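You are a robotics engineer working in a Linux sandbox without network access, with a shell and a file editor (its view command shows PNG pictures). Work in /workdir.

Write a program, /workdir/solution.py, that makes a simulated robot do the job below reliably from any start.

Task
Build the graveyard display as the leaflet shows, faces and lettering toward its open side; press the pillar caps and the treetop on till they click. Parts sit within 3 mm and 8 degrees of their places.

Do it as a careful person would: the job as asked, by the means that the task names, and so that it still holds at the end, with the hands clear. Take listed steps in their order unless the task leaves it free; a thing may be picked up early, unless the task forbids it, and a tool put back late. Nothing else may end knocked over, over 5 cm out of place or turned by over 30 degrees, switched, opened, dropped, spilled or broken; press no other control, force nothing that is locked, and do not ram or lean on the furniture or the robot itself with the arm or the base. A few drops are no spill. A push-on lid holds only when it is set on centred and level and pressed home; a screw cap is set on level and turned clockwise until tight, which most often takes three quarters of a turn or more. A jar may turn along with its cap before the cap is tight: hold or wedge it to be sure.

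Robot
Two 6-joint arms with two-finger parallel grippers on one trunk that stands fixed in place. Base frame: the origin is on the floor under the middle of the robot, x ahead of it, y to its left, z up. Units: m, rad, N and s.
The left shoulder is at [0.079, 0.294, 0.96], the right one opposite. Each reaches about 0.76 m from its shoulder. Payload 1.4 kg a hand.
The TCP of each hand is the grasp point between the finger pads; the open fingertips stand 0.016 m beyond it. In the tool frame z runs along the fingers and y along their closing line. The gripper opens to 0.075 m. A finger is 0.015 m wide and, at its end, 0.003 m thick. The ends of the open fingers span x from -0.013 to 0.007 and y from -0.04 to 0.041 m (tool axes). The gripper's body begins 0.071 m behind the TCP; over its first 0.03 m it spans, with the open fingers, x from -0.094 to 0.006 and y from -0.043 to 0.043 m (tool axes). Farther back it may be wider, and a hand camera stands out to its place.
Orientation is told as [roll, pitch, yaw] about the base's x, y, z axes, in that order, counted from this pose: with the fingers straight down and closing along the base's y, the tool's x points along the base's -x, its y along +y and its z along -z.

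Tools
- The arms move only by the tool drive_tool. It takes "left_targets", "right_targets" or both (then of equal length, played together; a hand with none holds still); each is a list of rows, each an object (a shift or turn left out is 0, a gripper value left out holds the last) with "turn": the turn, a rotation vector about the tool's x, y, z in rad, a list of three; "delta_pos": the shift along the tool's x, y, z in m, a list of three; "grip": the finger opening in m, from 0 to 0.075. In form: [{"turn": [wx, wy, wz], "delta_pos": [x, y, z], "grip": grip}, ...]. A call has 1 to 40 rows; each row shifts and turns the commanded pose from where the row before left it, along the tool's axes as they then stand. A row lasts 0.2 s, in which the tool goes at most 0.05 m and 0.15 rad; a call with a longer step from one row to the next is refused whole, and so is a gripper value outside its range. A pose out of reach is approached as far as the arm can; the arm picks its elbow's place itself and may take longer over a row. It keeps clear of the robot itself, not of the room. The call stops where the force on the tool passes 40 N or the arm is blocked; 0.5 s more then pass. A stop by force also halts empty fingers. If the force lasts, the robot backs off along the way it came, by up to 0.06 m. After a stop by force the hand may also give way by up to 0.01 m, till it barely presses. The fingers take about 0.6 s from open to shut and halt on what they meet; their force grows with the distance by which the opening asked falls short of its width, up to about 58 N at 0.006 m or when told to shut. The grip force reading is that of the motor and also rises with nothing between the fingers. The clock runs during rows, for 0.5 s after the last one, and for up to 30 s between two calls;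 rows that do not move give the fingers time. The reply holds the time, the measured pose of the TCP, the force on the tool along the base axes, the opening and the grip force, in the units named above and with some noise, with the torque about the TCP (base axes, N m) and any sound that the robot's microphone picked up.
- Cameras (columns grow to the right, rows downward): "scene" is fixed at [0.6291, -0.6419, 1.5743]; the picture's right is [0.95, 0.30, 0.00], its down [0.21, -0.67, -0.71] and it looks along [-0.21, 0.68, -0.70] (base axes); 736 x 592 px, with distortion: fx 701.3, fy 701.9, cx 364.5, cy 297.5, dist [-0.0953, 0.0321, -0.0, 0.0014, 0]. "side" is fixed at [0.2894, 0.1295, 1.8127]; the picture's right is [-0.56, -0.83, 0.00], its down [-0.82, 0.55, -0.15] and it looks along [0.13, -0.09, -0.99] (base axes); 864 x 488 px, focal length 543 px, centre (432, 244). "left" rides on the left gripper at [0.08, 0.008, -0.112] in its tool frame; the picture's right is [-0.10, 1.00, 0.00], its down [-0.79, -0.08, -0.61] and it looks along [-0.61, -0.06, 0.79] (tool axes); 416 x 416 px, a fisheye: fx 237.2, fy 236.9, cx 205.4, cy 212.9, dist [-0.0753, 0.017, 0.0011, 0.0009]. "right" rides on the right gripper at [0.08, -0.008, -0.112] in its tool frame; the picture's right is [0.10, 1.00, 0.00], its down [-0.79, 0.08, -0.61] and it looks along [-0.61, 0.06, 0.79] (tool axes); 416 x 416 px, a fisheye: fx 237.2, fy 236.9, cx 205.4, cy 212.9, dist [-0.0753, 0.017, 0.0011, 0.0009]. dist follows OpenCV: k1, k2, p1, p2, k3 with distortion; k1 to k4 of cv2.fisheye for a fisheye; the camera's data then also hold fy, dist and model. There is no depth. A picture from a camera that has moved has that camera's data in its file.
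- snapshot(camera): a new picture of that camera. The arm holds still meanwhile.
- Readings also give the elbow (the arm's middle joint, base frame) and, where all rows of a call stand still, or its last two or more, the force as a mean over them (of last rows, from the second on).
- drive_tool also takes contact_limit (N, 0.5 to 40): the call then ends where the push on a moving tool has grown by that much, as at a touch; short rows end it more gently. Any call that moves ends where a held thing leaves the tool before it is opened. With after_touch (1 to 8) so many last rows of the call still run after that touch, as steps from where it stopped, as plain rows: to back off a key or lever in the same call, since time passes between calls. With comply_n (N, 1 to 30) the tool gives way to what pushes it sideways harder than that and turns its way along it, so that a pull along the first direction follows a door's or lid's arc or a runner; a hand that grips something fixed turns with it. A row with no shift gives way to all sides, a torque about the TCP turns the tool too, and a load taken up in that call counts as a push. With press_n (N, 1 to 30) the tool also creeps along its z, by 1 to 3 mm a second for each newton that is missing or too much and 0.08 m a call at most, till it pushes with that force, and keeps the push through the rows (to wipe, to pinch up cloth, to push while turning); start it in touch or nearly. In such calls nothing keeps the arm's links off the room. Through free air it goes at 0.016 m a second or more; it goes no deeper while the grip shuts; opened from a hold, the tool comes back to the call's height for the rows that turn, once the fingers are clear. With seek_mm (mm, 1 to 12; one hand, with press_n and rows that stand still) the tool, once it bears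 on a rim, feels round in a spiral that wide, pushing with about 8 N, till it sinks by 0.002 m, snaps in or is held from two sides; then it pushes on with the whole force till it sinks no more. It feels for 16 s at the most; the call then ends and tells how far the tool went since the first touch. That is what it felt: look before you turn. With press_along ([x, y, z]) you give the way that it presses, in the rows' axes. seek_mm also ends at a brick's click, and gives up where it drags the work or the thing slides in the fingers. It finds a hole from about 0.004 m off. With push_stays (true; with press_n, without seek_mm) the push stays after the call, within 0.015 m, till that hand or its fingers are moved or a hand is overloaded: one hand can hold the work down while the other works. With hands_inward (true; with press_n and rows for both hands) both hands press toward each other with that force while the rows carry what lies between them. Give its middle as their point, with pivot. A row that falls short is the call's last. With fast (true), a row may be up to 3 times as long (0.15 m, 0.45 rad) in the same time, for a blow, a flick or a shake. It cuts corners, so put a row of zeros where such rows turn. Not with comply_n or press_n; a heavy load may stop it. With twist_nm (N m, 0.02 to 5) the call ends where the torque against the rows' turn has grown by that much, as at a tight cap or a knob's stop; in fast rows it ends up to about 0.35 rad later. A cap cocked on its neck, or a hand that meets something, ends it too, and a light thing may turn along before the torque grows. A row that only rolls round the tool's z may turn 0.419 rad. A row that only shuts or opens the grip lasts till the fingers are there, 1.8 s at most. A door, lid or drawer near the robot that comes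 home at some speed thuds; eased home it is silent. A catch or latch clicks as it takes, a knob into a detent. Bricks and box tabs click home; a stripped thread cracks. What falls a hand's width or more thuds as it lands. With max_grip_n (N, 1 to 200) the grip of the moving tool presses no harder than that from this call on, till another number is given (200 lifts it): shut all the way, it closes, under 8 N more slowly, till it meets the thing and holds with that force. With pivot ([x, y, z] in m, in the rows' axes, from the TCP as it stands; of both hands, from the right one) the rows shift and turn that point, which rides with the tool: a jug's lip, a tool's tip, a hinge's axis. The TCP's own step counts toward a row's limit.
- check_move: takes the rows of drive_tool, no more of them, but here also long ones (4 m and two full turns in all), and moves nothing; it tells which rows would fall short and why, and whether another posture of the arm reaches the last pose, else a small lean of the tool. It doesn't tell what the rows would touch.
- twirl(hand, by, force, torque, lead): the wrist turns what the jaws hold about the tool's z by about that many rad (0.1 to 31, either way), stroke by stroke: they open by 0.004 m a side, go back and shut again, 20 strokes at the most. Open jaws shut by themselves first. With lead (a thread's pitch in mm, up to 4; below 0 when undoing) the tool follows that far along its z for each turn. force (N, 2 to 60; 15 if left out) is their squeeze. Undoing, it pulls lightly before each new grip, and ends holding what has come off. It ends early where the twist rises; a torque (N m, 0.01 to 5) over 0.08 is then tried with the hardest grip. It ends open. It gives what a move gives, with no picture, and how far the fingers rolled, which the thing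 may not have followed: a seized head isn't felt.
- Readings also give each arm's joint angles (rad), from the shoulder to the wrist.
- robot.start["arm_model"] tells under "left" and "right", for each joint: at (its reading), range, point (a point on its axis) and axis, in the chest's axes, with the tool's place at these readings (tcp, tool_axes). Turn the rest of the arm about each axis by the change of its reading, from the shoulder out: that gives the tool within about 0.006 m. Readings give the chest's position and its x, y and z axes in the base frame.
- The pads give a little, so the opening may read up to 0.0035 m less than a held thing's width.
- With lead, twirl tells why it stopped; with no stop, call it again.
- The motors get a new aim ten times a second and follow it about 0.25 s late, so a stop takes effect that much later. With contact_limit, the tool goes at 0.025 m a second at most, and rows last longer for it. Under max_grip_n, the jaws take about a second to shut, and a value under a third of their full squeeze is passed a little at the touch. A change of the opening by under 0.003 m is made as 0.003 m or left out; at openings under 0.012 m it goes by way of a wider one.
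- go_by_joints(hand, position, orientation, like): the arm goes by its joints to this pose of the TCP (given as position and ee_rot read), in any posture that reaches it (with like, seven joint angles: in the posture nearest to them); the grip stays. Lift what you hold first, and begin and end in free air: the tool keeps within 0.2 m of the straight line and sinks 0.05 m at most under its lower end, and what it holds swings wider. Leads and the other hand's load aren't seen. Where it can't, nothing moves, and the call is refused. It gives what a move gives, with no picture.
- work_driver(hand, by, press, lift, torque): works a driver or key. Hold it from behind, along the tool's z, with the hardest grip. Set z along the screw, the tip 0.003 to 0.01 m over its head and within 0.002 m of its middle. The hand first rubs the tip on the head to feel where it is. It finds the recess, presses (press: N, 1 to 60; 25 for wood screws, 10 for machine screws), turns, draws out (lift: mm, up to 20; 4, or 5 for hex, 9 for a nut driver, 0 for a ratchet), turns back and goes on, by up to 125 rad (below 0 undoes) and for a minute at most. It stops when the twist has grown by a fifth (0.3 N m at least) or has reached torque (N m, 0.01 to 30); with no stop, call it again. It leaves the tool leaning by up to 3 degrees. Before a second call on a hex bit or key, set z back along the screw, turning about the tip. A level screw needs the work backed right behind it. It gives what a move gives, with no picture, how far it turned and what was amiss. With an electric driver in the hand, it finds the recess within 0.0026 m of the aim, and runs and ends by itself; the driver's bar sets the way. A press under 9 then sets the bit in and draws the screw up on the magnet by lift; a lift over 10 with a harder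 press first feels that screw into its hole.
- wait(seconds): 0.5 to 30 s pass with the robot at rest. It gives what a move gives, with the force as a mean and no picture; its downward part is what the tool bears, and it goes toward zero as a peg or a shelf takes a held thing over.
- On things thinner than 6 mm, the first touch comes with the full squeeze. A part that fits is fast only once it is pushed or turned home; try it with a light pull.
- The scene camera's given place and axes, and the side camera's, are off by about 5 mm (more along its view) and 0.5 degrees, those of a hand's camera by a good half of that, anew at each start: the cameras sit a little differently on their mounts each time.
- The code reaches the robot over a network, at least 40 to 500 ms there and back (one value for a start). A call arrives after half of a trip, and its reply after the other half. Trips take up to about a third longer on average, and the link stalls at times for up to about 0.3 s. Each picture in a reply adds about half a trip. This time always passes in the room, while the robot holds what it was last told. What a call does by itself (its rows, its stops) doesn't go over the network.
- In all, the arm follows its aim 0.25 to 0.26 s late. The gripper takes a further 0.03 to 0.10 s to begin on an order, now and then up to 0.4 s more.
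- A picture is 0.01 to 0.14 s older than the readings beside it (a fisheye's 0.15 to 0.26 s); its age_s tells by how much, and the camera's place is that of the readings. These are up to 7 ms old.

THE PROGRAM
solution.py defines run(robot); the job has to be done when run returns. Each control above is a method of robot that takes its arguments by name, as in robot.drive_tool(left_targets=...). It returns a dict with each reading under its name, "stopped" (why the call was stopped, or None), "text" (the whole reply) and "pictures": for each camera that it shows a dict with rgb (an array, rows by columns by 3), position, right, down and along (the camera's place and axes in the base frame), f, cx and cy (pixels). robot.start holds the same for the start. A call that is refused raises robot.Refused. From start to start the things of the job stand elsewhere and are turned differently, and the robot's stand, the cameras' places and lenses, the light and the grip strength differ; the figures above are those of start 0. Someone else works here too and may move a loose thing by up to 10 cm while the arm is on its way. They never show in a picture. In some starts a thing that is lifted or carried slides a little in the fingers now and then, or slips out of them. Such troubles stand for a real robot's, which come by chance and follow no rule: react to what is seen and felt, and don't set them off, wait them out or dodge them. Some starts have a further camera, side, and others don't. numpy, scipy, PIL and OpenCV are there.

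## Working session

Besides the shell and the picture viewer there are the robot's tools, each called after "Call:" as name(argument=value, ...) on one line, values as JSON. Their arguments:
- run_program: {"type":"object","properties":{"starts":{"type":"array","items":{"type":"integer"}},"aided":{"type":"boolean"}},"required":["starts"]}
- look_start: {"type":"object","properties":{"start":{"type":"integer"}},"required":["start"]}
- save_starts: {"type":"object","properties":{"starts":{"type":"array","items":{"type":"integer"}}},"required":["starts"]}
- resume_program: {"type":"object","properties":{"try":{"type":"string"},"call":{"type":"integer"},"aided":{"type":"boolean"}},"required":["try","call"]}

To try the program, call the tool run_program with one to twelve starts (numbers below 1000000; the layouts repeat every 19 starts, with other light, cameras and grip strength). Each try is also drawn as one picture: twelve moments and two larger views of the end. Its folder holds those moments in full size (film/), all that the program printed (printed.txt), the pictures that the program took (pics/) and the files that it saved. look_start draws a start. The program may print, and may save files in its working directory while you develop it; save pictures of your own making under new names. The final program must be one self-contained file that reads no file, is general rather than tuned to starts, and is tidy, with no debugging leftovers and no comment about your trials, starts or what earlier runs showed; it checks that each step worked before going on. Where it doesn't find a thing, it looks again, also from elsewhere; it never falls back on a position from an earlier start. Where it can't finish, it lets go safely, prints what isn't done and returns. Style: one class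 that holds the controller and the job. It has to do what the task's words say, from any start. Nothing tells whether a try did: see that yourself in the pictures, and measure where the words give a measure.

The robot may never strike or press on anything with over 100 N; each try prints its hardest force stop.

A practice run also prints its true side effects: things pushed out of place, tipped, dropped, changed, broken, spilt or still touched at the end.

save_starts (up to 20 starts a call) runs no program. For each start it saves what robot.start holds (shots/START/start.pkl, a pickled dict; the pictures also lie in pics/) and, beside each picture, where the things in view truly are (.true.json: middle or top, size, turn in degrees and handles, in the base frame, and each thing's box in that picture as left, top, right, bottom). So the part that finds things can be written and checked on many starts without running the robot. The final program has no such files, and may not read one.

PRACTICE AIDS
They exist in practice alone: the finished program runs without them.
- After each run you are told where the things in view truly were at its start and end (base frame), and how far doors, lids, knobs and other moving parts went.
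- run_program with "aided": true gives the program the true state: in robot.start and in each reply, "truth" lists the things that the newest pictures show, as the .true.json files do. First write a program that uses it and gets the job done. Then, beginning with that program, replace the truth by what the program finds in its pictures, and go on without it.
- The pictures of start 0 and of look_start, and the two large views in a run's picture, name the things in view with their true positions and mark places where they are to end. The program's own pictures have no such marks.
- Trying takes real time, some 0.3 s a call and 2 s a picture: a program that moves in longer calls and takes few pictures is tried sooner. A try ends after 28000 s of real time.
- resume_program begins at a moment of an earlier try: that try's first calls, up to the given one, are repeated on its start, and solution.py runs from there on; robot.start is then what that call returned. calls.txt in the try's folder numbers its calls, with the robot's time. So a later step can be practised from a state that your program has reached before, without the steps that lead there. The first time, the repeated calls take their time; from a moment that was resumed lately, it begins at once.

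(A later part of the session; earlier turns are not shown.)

```bash
cd /workdir; cat src/c_vision.py src/d_arms.py src/d_grasps.py
```

```text
# ---------------------------------------------------------------- cameras

SUBPIXELS = np.array([[0.125, -0.375], [0.375, 0.125], [-0.125, 0.375], [-0.375, -0.125]])
LUMA = np.array([0.299, 0.587, 0.114], np.float32)
HUE_BLUR = 1.15
STRESS_HUE = (2.2 * np.eye(3) - 1.2 * LUMA).astype(np.float32)


def to_pixels(lens, points):
    """Pixels of points given in the camera's frame."""
    x, y, z = np.moveaxis(np.asarray(points, float), -1, 0)
    k = lens.dist
    if lens.fisheye:
        radius = np.hypot(x, y) + 1e-12
        angle = np.minimum(np.arctan2(radius, z), 1.7)
        a2 = angle * angle
        scale = angle * (1 + a2 * (k[0] + a2 * (k[1] + a2 * (k[2] + a2 * k[3])))) / radius
        x, y = x * scale, y * scale
    else:
        z = np.maximum(z, 1e-3)
        x, y = x / z, y / z
        r2 = np.minimum(x * x + y * y, 1.5)
        scale = 1 + r2 * (k[0] + r2 * (k[1] + r2 * k[4]))
        x, y = (x * scale + 2 * k[2] * x * y + k[3] * (r2 + 2 * x * x),
                y * scale + 2 * k[3] * x * y + k[2] * (r2 + 2 * y * y))
    return np.stack([lens.fx * x + lens.cx, lens.fy * y + lens.cy], -1)


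def to_rays(lens, pixels):
    """Unit rays, in the camera's frame, through pixels."""
    pixels = np.asarray(pixels, float)
    x, y = (pixels[..., 0] - lens.cx) / lens.fx, (pixels[..., 1] - lens.cy) / lens.fy
    k = lens.dist
    if lens.fisheye:
        radius = np.hypot(x, y) + 1e-12
        angle = radius
        for _ in range(8):
            a2 = angle * angle
            angle = radius / (1 + a2 * (k[0] + a2 * (k[1] + a2 * (k[2] + a2 * k[3]))))
        return np.stack([np.sin(angle) * x / radius, np.sin(angle) * y / radius, np.cos(angle)], -1)
    a, b = x, y
    for _ in range(6):
        r2 = a * a + b * b
        scale = 1 + r2 * (k[0] + r2 * (k[1] + r2 * k[4]))
        a, b = ((x - 2 * k[2] * a * b - k[3] * (r2 + 2 * a * a)) / scale,
                (y - 2 * k[3] * a * b - k[2] * (r2 + 2 * b * b)) / scale)
    rays = np.stack([a, b, np.ones_like(a)], -1)
    return rays / np.linalg.norm(rays, axis=-1, keepdims=True)


def make_lens(picture):
    height, width = picture["rgb"].shape[:2]
    dist = picture.get("dist")
    lens = Record(fx=picture["f"], fy=picture.get("fy", picture["f"]), cx=picture["cx"] - 0.5,
                  cy=picture["cy"] - 0.5, dist=np.zeros(5) if dist is None else np.r_[dist, 0.0], width=width,
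                  height=height, fisheye=picture.get("model") == "fisheye", blur=0.6)
    grid = np.stack(np.meshgrid(np.arange(width), np.arange(height)), -1)
    lens.centre_rays = to_rays(lens, grid).astype(np.float32)
    lens.rays = np.empty((3, 4, height, width), np.float32)
    for i, offset in enumerate(SUBPIXELS):
        lens.rays[:, i] = np.moveaxis(to_rays(lens, grid + offset), -1, 0)
    along_u, along_v = np.gradient(lens.centre_rays, axis=1), np.gradient(lens.centre_rays, axis=0)
    area = np.sum(np.cross(along_u, along_v) * lens.centre_rays, -1, keepdims=True)
    lens.du = np.cross(along_v, lens.centre_rays) / area
    lens.dv = np.cross(lens.centre_rays, along_u) / area
    lens.usable = np.ones((height, width), bool)
    if lens.fisheye:
        lens.usable = np.hypot(grid[..., 0] - lens.cx, grid[..., 1] - lens.cy) < 0.555 * width
    return lens


def given_pose(picture):
    u, _, vt = np.linalg.svd(np.array([picture["right"], picture["down"], picture["along"]], float).T)
    return pose(picture["position"], u @ vt)


def pixel_box(lens, points, margin, within=None):
    """Left, top, right and bottom of the pixels that points in the camera's frame cover, or None."""
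    pixels = to_pixels(lens, points)
    within = within or (0, 0, lens.width, lens.height)
    low, high = pixels.min(0) - margin, pixels.max(0) + margin + 1
    box = (max(int(low[0]), within[0]), max(int(low[1]), within[1]),
           min(int(high[0]), within[2]), min(int(high[1]), within[3]))
    return box if box[2] > box[0] and box[3] > box[1] and points[:, 2].max() > 0.01 else None


# ---------------------------------------------------------------- drawing models

def pierce(part, place, rays):
    """Nearness (1 / distance) at which rays enter and leave a convex solid; low bits hold the face."""
    normals = part.normals @ place[:3, :3].T
    gaps = part.offsets + normals @ place[:3, 3]
    gaps[np.abs(gaps) < 1e-7] = 1e-7
    order = np.argsort(gaps > 0, kind="stable").astype(np.int32)
    facing = int(np.sum(gaps < 0))
    nearness = (normals / gaps[:, None])[order].astype(np.float32) @ rays.reshape(3, -1)
    bits = nearness.view(np.int32)
    bits &= ~255
    bits |= order[:, None]
    shape = rays.shape[1:]
    enter = bits[:facing].min(0) if facing else np.zeros(bits.shape[1], np.int32)
    return enter.reshape(shape), np.maximum(bits[facing:].max(0), 0).reshape(shape)


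def draw(lens, bodies, box, fine=True):
    """Nearness and face number (0 for none) that each subpixel in the box sees of the bodies."""
    samples = slice(0, 4 if fine else 1)
    size = (samples.stop, box[3] - box[1], box[2] - box[0])
    nearest, faces = np.zeros(size, np.int32), np.zeros(size, np.int32)
    first = 1
    for body in bodies:
        shape, place = body.shape, body.place
        if pixel_box(lens, apply(place, shape.frame), 3, box):
            for part in shape.solids:
                own = pixel_box(lens, apply(place, part.outline), 1.5, box)
                if not own:
                    continue
                enter, leave = pierce(part, place, lens.rays[:, samples, own[1]:own[3], own[0]:own[2]])
                face = (enter & 255) + (first + part.first)
                for hole in part.holes:
                    cut = pixel_box(lens, apply(place, hole.outline), 1.5, own)
                    if cut:
                        start, end = pierce(hole, place, lens.rays[:, samples, cut[1]:cut[3], cut[0]:cut[2]])
                        area = np.s_[:, cut[1] - own[1]:cut[3] - own[1], cut[0] - own[0]:cut[2] - own[0]]
                        through = (start >= enter[area]) & (end < enter[area])
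                        np.copyto(enter[area], end, where=through)
                        np.copyto(face[area], (end & 255) + (first + hole.first), where=through)
                area = np.s_[:, own[1] - box[1]:own[3] - box[1], own[0] - box[0]:own[2] - box[0]]
                seen = (enter > leave) & (enter > nearest[area])
                np.copyto(nearest[area], enter, where=seen)
                np.copyto(faces[area], face, where=seen)
        first += len(shape.normals)
    return nearest.view(np.float32), faces


def blurred(image, sigma):
    return cv2.GaussianBlur(image, (0, 0), sigma, borderType=cv2.BORDER_REPLICATE)


def as_filmed(image, sigma):
    """The image as a camera with this blur gives it; cameras blur hue more than brightness."""
    hue = blurred(image, np.hypot(sigma, HUE_BLUR))
    return hue + (blurred(image @ LUMA, sigma) - hue @ LUMA)[..., None]


def smoothed(image, sigma):
    size = 2 * int(1.2 * sigma) + 1
    for _ in range(2):
        image = cv2.blur(image, (size, size), borderType=cv2.BORDER_REPLICATE)
    return image


def make_palette(bodies, view):
    """Starting colours of all faces: paint, lit from above, in the camera's cast."""
    up = view.pose[2, :3]
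    owner = np.concatenate([[0]] + [np.full(len(b.shape.normals), i + 1) for i, b in enumerate(bodies)])
    paint = np.concatenate([[0]] + [b.shape.paints for b in bodies])
    rise = np.concatenate([[1.0]] + [b.shape.normals @ (b.place[:3, :3].T @ up) for b in bodies])
    return Record(owner=owner, group=owner * len(PAINTS) + paint, count=len(bodies) + 1,
                  base=(PAINT_COLOURS[paint] * view.cast * (0.72 + 0.28 * rise[:, None])).astype(np.float32),
                  shade=np.zeros(len(owner)), tint=np.zeros(((len(bodies) + 1) * len(PAINTS), 3)), light=None)


def imitate(image, usable, faces, palette, sigma, reach, rounds, freedom=1.0):
    """Paint the drawn faces so that they look like the image. Returns the painting and pixel weights.

    Faces get their own brightness, paints their own tint, every body a smooth field of light, and
    the background a smooth field of colour."""
    count, (height, width) = palette.count, faces.shape[1:]
    owners = palette.owner[faces]
    present = np.flatnonzero(np.bincount(owners.ravel(), minlength=count))
    cover = {k: (owners == k).mean(0, dtype=np.float32) for k in present}
    spread = {k: blurred(cover[k], sigma) for k in present}
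    lookup = owners * (height * width) + np.arange(height * width).reshape(height, width)
    scale = 3.0 + 0.05 * blurred(image, 2.0).sum(-1) / 3
    fresh = palette.light is None
    if fresh:
        palette.light = np.ones((count, height, width), np.float32)
        pure = (spread[0] ** 6 if 0 in spread else 0) * usable + np.float32(1e-6)
        wide = smoothed(image * pure[..., None], 3 * reach) / smoothed(pure, 3 * reach)[..., None]
        palette.ground = ((smoothed(image * pure[..., None], reach) + 0.02 * wide)
                          / (smoothed(pure, reach) + 0.02)[..., None])
    for step in range(rounds + 1):
        colours = palette.base * np.exp(palette.shade[:, None] + palette.tint[palette.group]).astype(np.float32)
        colours[0] = 0
        light = palette.light.ravel()[lookup]
        painting = (colours.take(faces, 0) * light[..., None]).mean(0)
        if 0 in cover:
            painting += cover[0][..., None] * palette.ground
        painting = as_filmed(painting, sigma)
        error = image - painting
        stressed = cv2.transform(error, STRESS_HUE)
        misfit = np.einsum("ijk,ijk->ij", stressed, stressed) / (3 * scale * scale)
        weight = usable / (1 + misfit / (40.0 if fresh and step < 2 else 6.0))
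        if step == rounds:
            return Record(painting=painting, error=stressed, weight=weight / (scale * scale), misfit=misfit,
                          spread=spread)
        bright = painting.sum(-1) + 12
        ratio = np.clip(error.sum(-1) / bright, -0.7, 1.0)
        if 0 in cover:
            share = weight * spread[0] ** 2
            palette.ground += (smoothed(error * share[..., None], reach)
                               / (smoothed(share, reach) + 0.02)[..., None])
        for k in present[present > 0]:
            share = weight * spread[k] ** 2
            if fresh and step == 0:
                change = np.sum(share * ratio * bright) / (np.sum(share * bright) + 1)
            else:
                change = 0.6 * smoothed(share * ratio, reach) / (smoothed(share, reach) + 0.05)
            palette.light[k] *= 1 + change
        if fresh and step == 0:
            continue
        seen, group = faces[0].ravel(), palette.group[faces[0]].ravel()
        share = (weight * bright / bright.mean()).ravel()
        stiff = 3.0 / freedom
        palette.shade += 0.6 * ((np.bincount(seen, share * ratio.ravel(), len(colours)) - stiff * palette.shade)
                                / (np.bincount(seen, share, len(colours)) + stiff))
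        hue = ((error - ratio[..., None] * painting) * (3 / bright[..., None])).reshape(-1, 3)
        total = np.bincount(group, share, len(palette.tint))
        stiff = (5.0 + 0.15 * total) / freedom
        for c in range(3):
            palette.tint[:, c] += ((np.bincount(group, share * hue[:, c], len(total)) - stiff * palette.tint[:, c])
                                   / (total + stiff))


def pose_equations(lens, box, nearness, faces, palette, copy, index, origin):
    """Normal equations for the nudge of one body that makes the painting more like the image."""
    kernel = np.ones((5, 5), np.uint8)
    own = palette.owner[faces] == index + 1
    mine = cv2.dilate(np.where(own, nearness, 0).max(0), kernel)
    others = cv2.dilate(np.where(own, 0, nearness).max(0), kernel)
    painting = cv2.transform(copy.painting, STRESS_HUE)
    slope_u = cv2.Sobel(painting, cv2.CV_32F, 1, 0, ksize=1, scale=0.5, borderType=cv2.BORDER_REPLICATE)
    slope_v = cv2.Sobel(painting, cv2.CV_32F, 0, 1, ksize=1, scale=0.5, borderType=cv2.BORDER_REPLICATE)
    sharp = np.einsum("ijk,ijk->ij", slope_u, slope_u) + np.einsum("ijk,ijk->ij", slope_v, slope_v)
    rows, columns = np.nonzero((mine > 0) & (mine >= others) & (sharp * copy.weight > 0.05))
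    at = (rows + box[1], columns + box[0])
    near = mine[rows, columns, None]
    arm = lens.centre_rays[at] / near - origin
    pull = -(slope_u[rows, columns, :, None] * lens.du[at][:, None]
             + slope_v[rows, columns, :, None] * lens.dv[at][:, None]) * near[..., None]
    jacobian = np.concatenate([pull, np.cross(arm[:, None], pull)], -1).reshape(-1, 6)
    weighted = jacobian * np.repeat(copy.weight[rows, columns], 3)[:, None]
    return weighted.T @ jacobian, weighted.T @ copy.error[rows, columns].ravel()


def match(view, bodies, box, levels):
    """Nudge the bodies that have a prior (mean pose and information) until their drawing fits the view.

    levels lists the extra blur of each round, in pixels. Each such body gets its evidence."""
    lens = view.lens
    area = np.s_[box[1]:box[3], box[0]:box[2]]
    sharp = view.image[area]
    usable = view.usable[area].astype(np.float32)
    palette = make_palette(bodies, view)
    for extra in levels:
        image = blurred(sharp, extra) if extra else sharp
        nearness, faces = draw(lens, bodies, box, fine=extra < 1.2)
        copy = imitate(image, usable, faces, palette, np.hypot(lens.blur, extra), 3.0 + 3 * extra,
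                       3 if palette.light is None else 1, freedom=1 / (1 + extra * extra))
        for index, body in enumerate(bodies):
            if body.prior is None:
                continue
            normal, pull = pose_equations(lens, box, nearness, faces, palette, copy, index, body.place[:3, 3])
            trust = 0.05 / (1 + extra)
            keep = np.linalg.inv(np.eye(6) + 0.7 * trust * normal @ body.roughness(body.place))
            information = 0.35 * trust * (keep @ normal + normal @ keep.T)
            body.evidence = Record(place=body.place, information=information, pull=trust * keep @ pull)
            mean, firmness = body.prior
            step = np.linalg.solve(information + firmness, body.evidence.pull + firmness @ difference(mean, body.place))
            limit = (1.5 + 1.5 * extra) * norm(body.place[:3, 3]) / lens.fx
            moved = norm(np.cross(step[:3], body.place[:3, 3])) / norm(body.place[:3, 3])
            body.place = nudged(body.place, step * min(1.0, limit / (moved + 0.5 * body.shape.radius * norm(step[3:]) + 1e-9)))
    copy.faces, copy.palette, copy.box = faces, palette, box
    return copy


def model_spread(thing, place):
    """Covariance of the error that a thing's imperfect model leaves in its fitted pose."""
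    middle = apply(place, thing.shape.middle)
    rough, radius = thing.kind.rough, thing.shape.radius
    spread = np.diag([(0.8 * rough) ** 2] * 3 + [(2 * rough / radius) ** 2] * 3)
    spread[:3, :3] += np.outer(middle, middle) * (3 * rough / radius) ** 2
    if thing.kind.turns == ROUND:
        spread[3:, 3:] += np.outer(place[:3, 2], place[:3, 2]) * 100
    back = lever(place[:3, 3] - middle)
    return back @ spread @ back.T


def sighting(origin, frame, place, information, pull=np.zeros(6)):
    """Evidence on a frame's pose as seen from origin, taken at a pose near the true one."""
    return Record(origin=origin, frame=frame, place=place, information=information, pull=pull)


# ---------------------------------------------------------------- the arms

JOINT_LOW = np.array([-2.583, -1.536, 0.035, -1.536, 0.035, -2.059])
JOINT_HIGH = np.array([3.019, 2.059, 3.054, 1.536, 3.107, 2.059])
JOINT_READINGS = [0, 1, 3, 4, 5, 6]
JOINT_LAG = np.array([4.0, 16.0, 10.0, 9.5, 9.5, 7.3]) * 1e-3
UPPER_ARM, FOREARM, ELBOW_BEND = 0.264, np.hypot(0.245, 0.06), np.arctan2(0.06, 0.245)
WRIST_TO_TOOL = np.array([0.044, 0, 0.1664])
LINKS = np.array([pose(offset) for offset in ((0, 0, 0), (0.02, 0, 0), (0, 0, UPPER_ARM), (-0.06, 0, 0.245),
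                                              (0, 0, 0.074), (0, 0, 0), WRIST_TO_TOOL)])
JOINT_AXES = np.array([2, 1, 1, 1, 0, 2])
JOINT_STIFFNESS = np.array([80.0, 80.0, 75.0, 10.0, 10.0, 10.0])
LINK_MASSES = [(1, (0, 0, 0.13), 1.2), (2, (-0.05, 0, 0.12), 0.9), (3, (0, 0, 0.06), 0.4), (4, (0, 0, 0.03), 0.35),
               (5, (0.005, 0, 0.07), 0.7)]
CAMERA_MOUNTS = {1: pose((0.08, 0.008, -0.1116), turn((-0.4950, -0.5468, 1.6012))),
                 -1: pose((0.08, -0.008, -0.1116), turn((-0.5330, -0.4824, 1.4158)))}
DOWNWARD = np.diag([-1.0, 1.0, -1.0])

# What lies between a joint's reading and its true angle, in mrad, as mean and spread: wander with the
# posture, offset, sag per N m, play against the last motion, and play taken up by the wrist's weight.
FLAW_MEANS = np.r_[np.zeros(12), 0.74, 0, 5, 6, -2.7, -0.8, -0.1, -0.4, -1.2, -0.8, 2.2, 0.9, 0.7] * 1e-3
FLAW_SPREADS = np.r_[0.6, 0.6, 0.7, 1.5, 1.5, 1.5, 7, 9, 9, 40, 25, 40, 0.3, 0.7, 1.4, 6, 0.9, 0.5, 0.4, 0.6, 0.8, 0.8,
                     1, 0.7, 0.7] * 1e-3


def arm_root(side):
    return pose((0.06, 0.3 * side, 0.96))


def arm_frames(side, q):
    """The frames of the six joints and of the tool, from the arm's root, for one or many sets of angles."""
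    angles = (np.asarray(q) - [0, 0, 0, 0, np.pi / 2, 0]) * [-side, 1, 1, 1, -side, -side]
    frames = np.broadcast_to(LINKS, angles.shape[:-1] + LINKS.shape).copy()
    joints, i, j = np.arange(6), (JOINT_AXES + 1) % 3, (JOINT_AXES + 2) % 3
    frames[..., joints, i, i] = frames[..., joints, j, j] = np.cos(angles)
    frames[..., joints, j, i], frames[..., joints, i, j] = np.sin(angles), -np.sin(angles)
    for k in range(1, 7):
        frames[..., k, :, :] = frames[..., k - 1, :, :] @ frames[..., k, :, :]
    return frames


def joint_axes(side, frames):
    return np.array([-side * UP, frames[1, :3, 1], frames[2, :3, 1], frames[3, :3, 1], -side * frames[4, :3, 0],
                     -side * frames[5, :3, 2]])


def arm_jacobian(side, frames):
    axes = joint_axes(side, frames)
    return np.vstack([np.cross(axes, frames[6, :3, 3] - frames[:6, :3, 3]).T, axes.T])


def solve_arm(side, tools):
    """Joint angles for tool poses given from the arm's root, and how much the stretched arm has to spare."""
    turns = tools[..., :3, :3]
    wrist = tools[..., :3, 3] - turns @ WRIST_TO_TOOL
    bearing = np.arctan2(wrist[..., 1], wrist[..., 0])
    c, s = np.cos(bearing)[..., None], np.sin(bearing)[..., None]
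    ahead, across = c * turns[..., 0, :] + s * turns[..., 1, :], c * turns[..., 1, :] - s * turns[..., 0, :]
    swing = np.arcsin(np.clip(-across[..., 2], -1, 1))
    pitch = np.arctan2(ahead[..., 2], turns[..., 2, 2]) % (2 * np.pi)
    roll = np.arctan2(across[..., 0], across[..., 1])
    x = np.hypot(wrist[..., 0], wrist[..., 1]) - 0.02 - 0.074 * np.sin(pitch)
    y = wrist[..., 2] - 0.074 * np.cos(pitch)
    span = np.hypot(x, y)
    bend = np.arccos(np.clip((span ** 2 - UPPER_ARM ** 2 - FOREARM ** 2) / (2 * UPPER_ARM * FOREARM), -1, 1))
    shoulder = np.arctan2(x, y) - np.arctan2(FOREARM * np.sin(bend), UPPER_ARM + FOREARM * np.cos(bend))
    q = np.stack([-side * bearing, shoulder, bend + ELBOW_BEND, pitch - shoulder - bend - ELBOW_BEND,
                  np.pi / 2 - side * swing, -side * roll], -1)
    return q, UPPER_ARM + FOREARM - span


def flaw_table(side, q, way):
    """The matrix that turns an arm's flaws into errors of its joint angles."""
    frames = arm_frames(side, q)
    moments = np.zeros((6, 3))
    for link, centre, mass in LINK_MASSES:
        moments[:link + 1] += 9.81 * mass * (apply(frames[link], centre) - frames[:link + 1, :3, 3])
    axes = joint_axes(side, frames)
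    load = moments[:, 0] * axes[:, 1] - moments[:, 1] * axes[:, 0]
    return np.hstack([np.eye(6), np.eye(6), np.diag(load)[:, 1:5], np.diag(way), np.diag(np.tanh(load / 0.03))[:, 3:]])


def hand_turn(bearing, tilt):
    """A hand that points down, then is tilted so that its fingers reach out toward the bearing."""
    return rot_z(bearing) @ rot_y(-tilt) @ DOWNWARD


def lever(offset):
    """The matrix that carries a nudge about one point over to a point this far from it."""
    out = np.eye(6)
    out[:3, 3:] = -skew(offset)
    return out


def both(rotation):
    return np.kron(np.eye(2), rotation)


# ---------------------------------------------------------------- room for the arm

def row_of_balls(start, end, radius, count):
    return np.c_[np.linspace(start, end, count), np.full(count, radius)] * MM


def finger_balls(fine):
    """Balls (x, y, z, radius) that cover the finger on the tool's +y side when the hand is shut."""
    tip, stem = hand_shape(1, 0).solids[:2]
    groups = [(skin(model([tip]), 0.0035 if fine else 0.01), 0), (skin(model([stem]), 0.009 if fine else 0.02), 1.5 * MM)]
    return np.vstack([np.c_[points, np.full(len(points), radius)] for points, radius in groups]
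                     + [row_of_balls((-70, y, -67), (-96, y, -67), 6, 4) for y in (8, 20)])


FINGER_BALLS = {fine: finger_balls(fine) for fine in (False, True)}
PALM_BALLS = np.vstack([row_of_balls((-2, y, -81), (-88, y, -81), 12, 6) for y in (-34, -12, 12, 34)]
                       + [row_of_balls((-44, 0, -100), (-44, 0, -175), 32, 4), row_of_balls((-82, 0, -98), (0, 0, 0), 18, 1)])
LINK_BALLS = [(1, row_of_balls((0, 0, 130), (0, 0, 264), 42, 4)), (2, row_of_balls((-55, 0, 30), (-60, 0, 245), 38, 7)),
              (3, row_of_balls((0, 0, 40), (-62, 0, 68), 43, 2))]


def hand_balls(sides, gap, fine):
    """Balls that cover the hand, with the camera as it sits on the given sides, in the tool's frame."""
    finger = FINGER_BALLS[fine] + [0, gap / 2, 0, 0]
    cameras = [row_of_balls((-10, 0, -112), (75, 8 * side, -121), 8, 9) for side in sides]
    cameras += [row_of_balls((88.5, 9 * side, -123), (0, 0, 0), 17, 1) for side in sides]
    return np.vstack([finger, finger * [1, -1, 1, 1], PALM_BALLS] + cameras)


def carried(places, balls):
    """The middles of the balls for each of many poses, as x, y and z tables."""
    rows = np.moveaxis(places[:, :3], 1, 0).astype(np.float32)
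    return rows @ np.c_[balls[:, :3], np.ones(len(balls))].T.astype(np.float32)


def make_obstacle(shape, place, margin=0.0):
    solids = moved(shape.solids, place)
    lows, highs = (np.array([pick(part.corners, 0) for part in solids]) for pick in (np.min, np.max))
    return Record(solids=solids, lows=lows, highs=highs, margin=margin)


def clearance(middles, radii, obstacles, horizon=0.02):
    """For each row of balls, the least room between them and the obstacles, up to a horizon."""
    room = np.full(middles.shape[1], horizon)
    low, high = (middles - radii).min(2), (middles + radii).max(2)
    for obstacle in obstacles:
        reach = horizon + obstacle.margin
        start, end = obstacle.lows.min(0)[:, None] - reach, obstacle.highs.max(0)[:, None] + reach
        rows = np.flatnonzero(np.all((high > start) & (low < end), 0))
        if not len(rows):
            continue
        near = middles[:, rows]
        row, ball = np.nonzero(np.all((near + radii > start[..., None]) & (near - radii < end[..., None]), 0))
        points = near[:, row, ball]
        gaps = np.full(len(row), reach)
        for part, start, end in zip(obstacle.solids, obstacle.lows, obstacle.highs):
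            boxed = np.maximum(start[:, None] - points, points - end[:, None]).max(0) - radii[ball]
            close = np.flatnonzero(boxed < gaps)
            outside = (part.normals @ points[:, close] - part.offsets[:, None]).max(0) - radii[ball[close]]
            gaps[close] = np.minimum(gaps[close], np.maximum(outside, boxed[close]))
        np.minimum.at(room, rows[row], gaps - obstacle.margin)
    return room


# ---------------------------------------------------------------- grasps

PAD_SPOTS = np.array([(-0.5, 0, 10.5), (-2, 0, 4)]) * MM
OPENING = 9 * MM
STAND_OFF = 45 * MM
FENCE_LEANS = (0, -12, 12, -22, 22, -32, 32, -42, 42)


def grasp_table(kind):
    """All ways to pinch a kind, by family and variant. Any variant of a family leaves the thing held alike."""
    if kind.grasps:
        return kind.grasps
    leans = FENCE_LEANS if kind.name == "fence" else (0,)
    variants = np.array([(2 * np.pi * k / kind.turns, lean * DEG) for k in range(kind.turns) for lean in leans])
    spins = np.array([pose(rotation=rot_z(spin)) for spin in variants[:, 0]])
    families = []
    for middle, yaw, width in kind.pinches:
        yaws = np.arange(0, 360, 15) if yaw is None else np.arange(yaw, yaw + 360, 90 if kind.turns == 4 else 180)
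        for closing in yaws[yaws - yaws[0] < 360 / kind.turns]:
            for tilt in np.arange(-180, 180, 10):
                for spot in PAD_SPOTS:
                    attitude = hand_turn((closing - 90) * DEG, tilt * DEG)
                    tools = [pose(np.multiply(middle, MM), rot_x(lean * DEG) @ attitude) @ pose(-spot) for lean in leans]
                    families.append((tools, width * MM, spot))
    tools = spins @ np.tile([family[0] for family in families], (1, kind.turns, 1, 1))
    widths, spots = (np.array([family[k] for family in families]) for k in (1, 2))
    openings = widths[:, None] + OPENING + 0.024 * np.abs(np.sin(variants[:, 1]))
    costs = np.zeros(openings.shape) + np.abs(variants[:, 1]) / (8 * DEG)
    own = [make_obstacle(kind.bulk, np.eye(4))]
    for width in np.unique(widths):
        rows = np.flatnonzero(widths == width)
        for gap, back, needed in ((width + OPENING, 0, 1.5), (width + OPENING, 0.012, 1.5), (width + OPENING, 0.026, 1.5),
                                  (width, 0, -1.6)):
            balls = hand_balls((-1, 1), gap, True)
            room = clearance(carried(tools[rows, 0] @ pose((0, 0, -back)), balls), balls[:, 3], own, 0.002)
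            costs[rows[room < needed * MM]] = np.inf
    kept = np.isfinite(costs[:, 0])
    held = spins @ tools[:, :1]
    costs += 8 * np.abs(held[:, :1, 0, 3] + (held[:, :1, :3, :3] @ spots[:, None, :, None])[..., 0, 0])
    kind.grasps = Record(tools=tools[kept], held=held[kept], openings=openings[kept], costs=costs[kept],
                         widths=widths[kept], spots=spots[kept], leaning=variants[:, 1] != 0)
    return kind.grasps


def resting(shape, rotation, x, y, floor=TABLE):
    """The pose of a shape that is turned so and lies on a floor with its middle over x, y."""
    middle = rotation @ shape.middle
    return pose((x - middle[0], y - middle[1], floor - (shape.corners @ rotation[2]).min()), rotation)
```

```bash
cd /workdir; cat src/e_core.py
```

```text
# ---------------------------------------------------------------- the controller and the job

class Builder:
    """Builds the graveyard display. One filter estimates the arms' flaws and the places of all things."""

    def __init__(self, robot):
        self.robot = robot
        self.covariance = np.zeros((0, 0))
        self.frames = []
        self.things = []
        self.plinth = self.rack = None
        self.seated = {}
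        self.reserved = []
        self.chance = np.random.default_rng(0)
        self.arms = [self.add_arm("left", 1), self.add_arm("right", -1)]
        self.read(robot.start)

    # ------------------------------------------------------------ estimation

    def add_state(self, covariance):
        first = len(self.covariance)
        self.covariance = block_diag(self.covariance, covariance)
        return slice(first, len(self.covariance))

    def add_frame(self, parent, place, spreads):
        frame = Record(slot=self.add_state(np.diag(np.square(spreads))), parent=parent, place=place)
        self.frames.append(frame)
        return frame

    def add_arm(self, name, side):
        start = self.robot.start
        angles = np.array(start[name + "_joint angles"])[JOINT_READINGS]
        arm = Record(slot=self.add_state(np.diag(FLAW_SPREADS ** 2)), name=name, side=side, flaws=FLAW_MEANS.copy(),
                     angles=angles, command=angles, doubt=0.3, way=np.zeros(6), bias=np.zeros(3), held=None,
                     lens=make_lens(start["pictures"][name]), cast=np.ones(3), parked=False, pinch=None)
        arm.root = self.add_frame(None, nudged(arm_root(side), np.array([0, 0, 0, 0, -0.011, 0])),
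                                  [1 * MM, 1 * MM, 3 * MM, 0.007, 0.007, 0.001])
        arm.camera = self.add_frame(arm, CAMERA_MOUNTS[side], [3.5 * MM, 3.5 * MM, 4.5 * MM, 0.005, 0.005, 0.005])
        return arm

    def add_thing(self, kind, place, spreads):
        thing = self.add_frame(None, place, spreads)
        thing.kind, thing.shape, thing.lost = kind, kind.shape, False
        self.things.append(thing)
        return thing

    def locate(self, frame):
        """The pose of a frame (of an arm: its tool) in the room, and how it depends on the filter's state."""
        if frame is None:
            return np.eye(4), np.zeros((6, len(self.covariance)))
        if hasattr(frame, "angles"):
            table = flaw_table(frame.side, frame.angles, frame.way)
            joints = arm_frames(frame.side, frame.angles + table @ frame.flaws)
            parent, local, own = frame.root, joints[6], arm_jacobian(frame.side, joints) @ table
        else:
            parent, local, own = frame.parent, frame.place, np.eye(6)
        base, jacobian = self.locate(parent)
        place = base @ local
        jacobian = lever(place[:3, 3] - base[:3, 3]) @ jacobian
        jacobian[:, frame.slot] = both(base[:3, :3]) @ own
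        return place, jacobian

    def where(self, frame):
        return self.locate(frame)[0]

    def relate(self, origin, frame):
        """Like locate, but as seen from another frame."""
        base, base_jacobian = self.locate(origin)
        place, jacobian = self.locate(frame)
        return (inverse(base) @ place,
                both(base[:3, :3].T) @ (jacobian - lever(place[:3, 3] - base[:3, 3]) @ base_jacobian))

    def attach(self, thing, parent):
        thing.place, jacobian = self.relate(parent, thing)
        thing.parent = parent
        self.covariance[thing.slot] = jacobian @ self.covariance
        self.covariance[:, thing.slot] = self.covariance @ jacobian.T

    def loosen(self, thing, spreads, about=None):
        """Allow that a thing has moved by so much (mm and degrees), turning about a point in its parent's frame."""
        back = lever(np.zeros(3) if about is None else thing.place[:3, 3] - about)
        self.covariance[thing.slot, thing.slot] += back @ np.diag(np.square(np.multiply(spreads, UNITS))) @ back.T

    def reset(self, thing, parent, place, spreads, about=None):
        thing.parent, thing.place, thing.lost = parent, place, False
        self.covariance[thing.slot] = self.covariance[:, thing.slot] = 0
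        self.loosen(thing, spreads, about)

    def fuse(self, sightings):
        """Take in sightings: each gives evidence on the pose of a frame as seen from its origin."""
        information = block_diag(*[s.information for s in sightings])
        total = np.zeros(len(self.covariance))
        for _ in range(3):
            relations = [self.relate(s.origin, s.frame) for s in sightings]
            jacobian = np.vstack([r[1] for r in relations])
            pull = np.concatenate([s.pull + s.information @ difference(s.place, r[0])
                                   for s, r in zip(sightings, relations)])
            shared = self.covariance @ jacobian.T
            gain = shared @ np.linalg.inv(np.eye(len(pull)) + information @ jacobian @ shared)
            step = gain @ (pull + information @ jacobian @ total) - total
            total += step
            for arm in self.arms:
                arm.flaws += step[arm.slot]
            for frame in self.frames:
                frame.place = nudged(frame.place, step[frame.slot])
            if np.abs(step).max() < 0.003:
                break
        self.covariance -= gain @ information @ shared.T
        self.covariance = (self.covariance + self.covariance.T) / 2

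    # ------------------------------------------------------------ readings and motion

    def read(self, reply):
        for arm in self.arms:
            name = arm.name + "_"
            angles = np.array(reply[name + "joint angles"])[JOINT_READINGS]
            arm.position = np.array(reply[name + "position"]) - arm_root(arm.side)[:3, 3]
            frames = arm_frames(arm.side, angles)
            slope = arm_jacobian(arm.side, frames)[:3]
            angles = angles + slope.T @ np.linalg.solve(slope @ slope.T + 0.01 * np.eye(3),
                                                        arm.position - arm.bias - frames[6, :3, 3])
            change = angles - arm.angles
            if np.abs(change).max() > 0.003 or norm(slope @ change) > 0.4 * MM:
                arm.way = np.where(np.abs(change) > 0.003, np.sign(change), arm.way)
                arm.angles = angles
                self.wander(arm, np.exp(-norm(change) / 0.6))
            arm.gap = reply[name + "finger_gap"]
            arm.squeeze = reply[name + "grip_force"]
            arm.force = np.array(reply.get(name + "mean force") or reply[name + "ft_force"])

    def wander(self, arm, kept):
        own = slice(arm.slot.start, arm.slot.start + 6)
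        arm.flaws[:6] *= kept
        self.covariance[own] *= kept
        self.covariance[:, own] *= kept
        self.covariance[own, own] += np.diag((1 - kept * kept) * FLAW_SPREADS[:6] ** 2)

    def readings_for(self, arm, tool, way):
        """The joint readings at which the tool truly has this pose."""
        q = solve_arm(arm.side, inverse(arm.root.place) @ tool)[0]
        return q - flaw_table(arm.side, q - arm.flaws[6:12], way) @ arm.flaws

    def send(self, arm, commands, grip=None, **options):
        """Drive through commanded joint angles, one row each."""
        poses = [arm_frames(arm.side, q)[6] for q in [arm.command] + list(commands)]
        steps = [inverse(a) @ b for a, b in zip(poses, poses[1:])]
        rows = [{"delta_pos": step[:3, 3].round(7).tolist(), "turn": turn_vector(step[:3, :3]).round(7).tolist()}
                for step in steps]
        if grip is not None:
            rows[0]["grip"] = float(grip)
        reply = self.robot.drive_tool(**{arm.name + "_targets": rows}, **options)
        arm.command = commands[-1]
        self.read(reply)
        return reply

    def follow(self, arm, path, rest=0, free=True, **options):
        """Move along joint readings, one row each, leading each joint by its friction.

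        The end of a free move shows how far the command that the robot holds has drifted."""
        way = np.sign(arm.command - arm.angles)
        commands, before, run = [], arm.angles, np.zeros(6)
        for i, q in enumerate(path):
            ahead = path[min(i + 2, len(path) - 1)] - before
            way = np.where(np.abs(ahead) > 0.002, np.sign(ahead), way)
            run = np.where(way * (q - before) >= 0, run, 0) + q - before
            commands.append(q + way * JOINT_LAG)
            before = q
        commands = self.paced(arm, commands) + commands[-1:] * rest
        for first in range(0, len(commands), 40):
            reply = self.send(arm, commands[first:first + 40], **options)
            self.note("reply", reply)
            if reply["stopped"] or "out of reach" in reply["text"]:
                arm.command, arm.doubt = arm.angles + arm.way * JOINT_LAG, 1.0
                if arm.held and "left the tool" in reply["text"]:
                    self.attach(arm.held, None)
                    arm.held.lost, arm.held = True, None
                    raise RuntimeError("a part slipped out of the fingers")
                return reply
        if free:
            arm.command = arm.command + arm.doubt * (np.abs(run) > 0.04) * (arm.angles - path[-1])
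            arm.doubt = max(0.25, 0.6 * arm.doubt)
        return reply

    @staticmethod
    def paced(arm, commands):
        """The commands, with others put in where a step is too long for a row."""
        out = [arm.command]
        for q in commands:
            start = out[-1]
            for count in range(1, 99):
                between = np.linspace(start, q, count + 1)
                poses = [arm_frames(arm.side, b)[6] for b in between]
                steps = np.array([difference(a, b) for a, b in zip(poses, poses[1:])])
                if np.linalg.norm(steps[:, :3], axis=1).max() < 0.045 and np.linalg.norm(steps[:, 3:], axis=1).max() < 0.14:
                    break
            out += list(between[1:])
        return out[1:]

    def swing(self, arm, tool, rest=0, **options):
        """Move the tool to a pose, all joints evenly."""
        goal = self.readings_for(arm, tool, np.zeros(6))
        goal = self.readings_for(arm, tool, np.sign(goal - arm.angles))
        return self.follow(arm, [goal], rest, **options)

    def glide(self, arm, tool, rows=4, rest=0, **options):
        """Move the tool to a pose in a straight line, easing in."""
        start = self.where(arm)
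        step = difference(tool, start)
        way = np.sign(self.readings_for(arm, tool, arm.way) - arm.angles)
        shares = np.sin(np.linspace(0, np.pi / 2, rows + 1)[1:])
        return self.follow(arm, [self.readings_for(arm, nudged(start, k * step), way) for k in shares], rest, **options)

    def land(self, arm, tool, point, lift, rest=1):
        """Come down on a pose from a little off it, turning about a point on the way.

        Every joint then moves enough for its friction to act alike each time."""
        goal = solve_arm(arm.side, inverse(arm.root.place) @ tool)[0]
        axes = joint_axes(arm.side, arm.root.place @ arm_frames(arm.side, goal))[3:]
        starts = np.array([shifted(turned_about(tool, point, 1.8 * DEG * np.dot(signs, axes)), lift)
                           for signs in product((-1, 1), repeat=3)])
        postures, strain = self.strain(arm, starts)
        moving = np.minimum(np.abs(postures - goal) / JOINT_LAG, 3).min(1)
        if self.where(arm)[2, 3] < tool[2, 3]:
            self.glide(arm, shifted(self.where(arm), 0.7 * lift), 2, free=False)
        self.glide(arm, starts[np.argmax(moving - 0.2 * np.minimum(strain, 50))], 3, free=False)
        self.glide(arm, tool, 8, rest, free=False)

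    def press(self, arm, force, point):
        """Command what makes the joints' springs push with this force at a point of the tool."""
        frames = arm.root.place @ arm_frames(arm.side, self.posture(arm))
        torques = (lever(point - frames[6, :3, 3]) @ arm_jacobian(arm.side, frames))[:3].T @ force
        goal = arm.angles + torques / JOINT_STIFFNESS
        reply = self.send(arm, self.paced(arm, np.linspace(arm.command, goal, 4)[1:]) + [goal] * 2)
        if reply["stopped"]:
            arm.command, arm.doubt = arm.angles, 1.0
        return reply

    def set_grip(self, arm, gap, **options):
        return self.send(arm, [arm.command], grip=gap, **options)

    # ------------------------------------------------------------ seeing

    def snapshot(self, arm):
        picture = self.robot.snapshot(camera=arm.name)["pictures"][arm.name]
        tool = inverse(arm_root(arm.side)) @ given_pose(picture) @ inverse(CAMERA_MOUNTS[arm.side])
        arm.angles, arm.bias = solve_arm(arm.side, tool)[0], arm.position - tool[:3, 3]
        view = Record(arm=arm, lens=arm.lens, image=picture["rgb"].astype(np.float32), pose=self.where(arm.camera),
                      cast=arm.cast, usable=arm.lens.usable.copy())
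        palm = draw(arm.lens, [Record(shape=PALM, place=inverse(arm.camera.place))], (0, 0, *view.usable.shape), False)
        view.usable &= cv2.dilate((palm[1][0] > 0).astype(np.uint8), np.ones((15, 15))) == 0
        return view

    def study_hand(self, arm):
        """Find how the camera sits on the hand from the fingers in its picture."""
        view = self.snapshot(arm)
        place = inverse(arm.camera.place)
        hand = Record(shape=hand_shape(arm.side, arm.gap), place=place,
                      prior=(place, np.diag(np.array([0.004] * 3 + [0.005] * 3) ** -2)),
                      roughness=lambda _: np.diag(np.array([0.5 * MM] * 3 + [0.003] * 3) ** 2))
        copy = match(view, [hand], (40, 150, 390, 370), [5, 5, 4, 3, 2, 2, 1, 1, 0, 0, 0])
        self.fuse([sighting(arm.camera, arm, **vars(hand.evidence))])
        return view, copy

    def fit(self, view, thing):
        """Fit one thing's model to a view, starting from what the filter expects."""
        arm, lens = view.arm, view.lens
        place, jacobian = self.relate(arm.camera, thing)
        spread = jacobian @ self.covariance @ jacobian.T + np.diag(np.array([0.3 * MM] * 3 + [0.003] * 3) ** 2)
        corners = apply(place, thing.shape.frame)
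        values, vectors = np.linalg.eigh(spread)
        doubt = max(np.abs(to_pixels(lens, apply(nudged(place, v), thing.shape.frame)) - to_pixels(lens, corners)).mean()
                    for v in (vectors * np.sqrt(values)).T)
        box = pixel_box(lens, corners, 8 + 4 * min(doubt, 8))
        if box is None:
            return None
        own = list(thing.shape.solids)
        scenery = []
        for other in self.things:
            if other.parent is thing:
                own += moved(other.shape.solids, other.place)
            elif other is not thing:
                seen = inverse(view.pose) @ self.where(other)
                if pixel_box(lens, apply(seen, other.shape.frame), 0, box):
                    scenery += moved(other.shape.solids, seen)
        body = Record(shape=model(moved(own, np.eye(4))), place=place, prior=(place, np.linalg.inv(2 * spread)),
                      roughness=lambda place: model_spread(thing, place))
        bodies = [body, Record(shape=hand_shape(arm.side, arm.gap + 1.2 * MM * bool(arm.held)), place=inverse(arm.camera.place), prior=None)]
        if scenery:
            bodies.append(Record(shape=model(scenery), place=np.eye(4), prior=None))
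        levels = [level for level in (8, 8, 6, 6, 4, 4, 3, 2, 2, 1.5) if level < 2.5 * doubt] + [1, 0.5, 0, 0]
        copy = match(view, bodies, box, levels)
        mine = (copy.spread.get(1, 0) > 0.3) & view.usable[box[1]:box[3], box[0]:box[2]]
        if mine.sum() < 30:
            return None
        found = sighting(arm.camera, thing, **vars(body.evidence))
        found.misfit = float(np.mean(np.log1p(copy.misfit[mine] / 6)))
        found.copy, found.pixels = copy, int(mine.sum())
        step = difference(body.place, place)
        found.surprise = float(np.sqrt(step @ np.linalg.solve(spread, step)))
        return found

    def look(self, arm, things):
        view = self.snapshot(arm)
        results = []
        for thing in things:
            view.pose = self.where(arm.camera)
            found = self.fit(view, thing)
            if found and found.misfit < 0.6:
                self.fuse([found])
            results.append(found)
        return view, results

    def track(self, view, thing, slack, about=None):
        """Update a thing's pose from a view, allowing for a move by the slack if need be. Tells whether it is there."""
        view.pose = self.where(view.arm.camera)
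        found = self.fit(view, thing)
        if found and (found.misfit > 0.8 or found.surprise > 4.5):
            self.loosen(thing, slack, about)
            found = self.fit(view, thing)
        self.note("track", view, thing, found)
        if found and found.misfit < 0.9:
            self.fuse([found])
            return True
        return False

    def note(self, *what):
        pass
```

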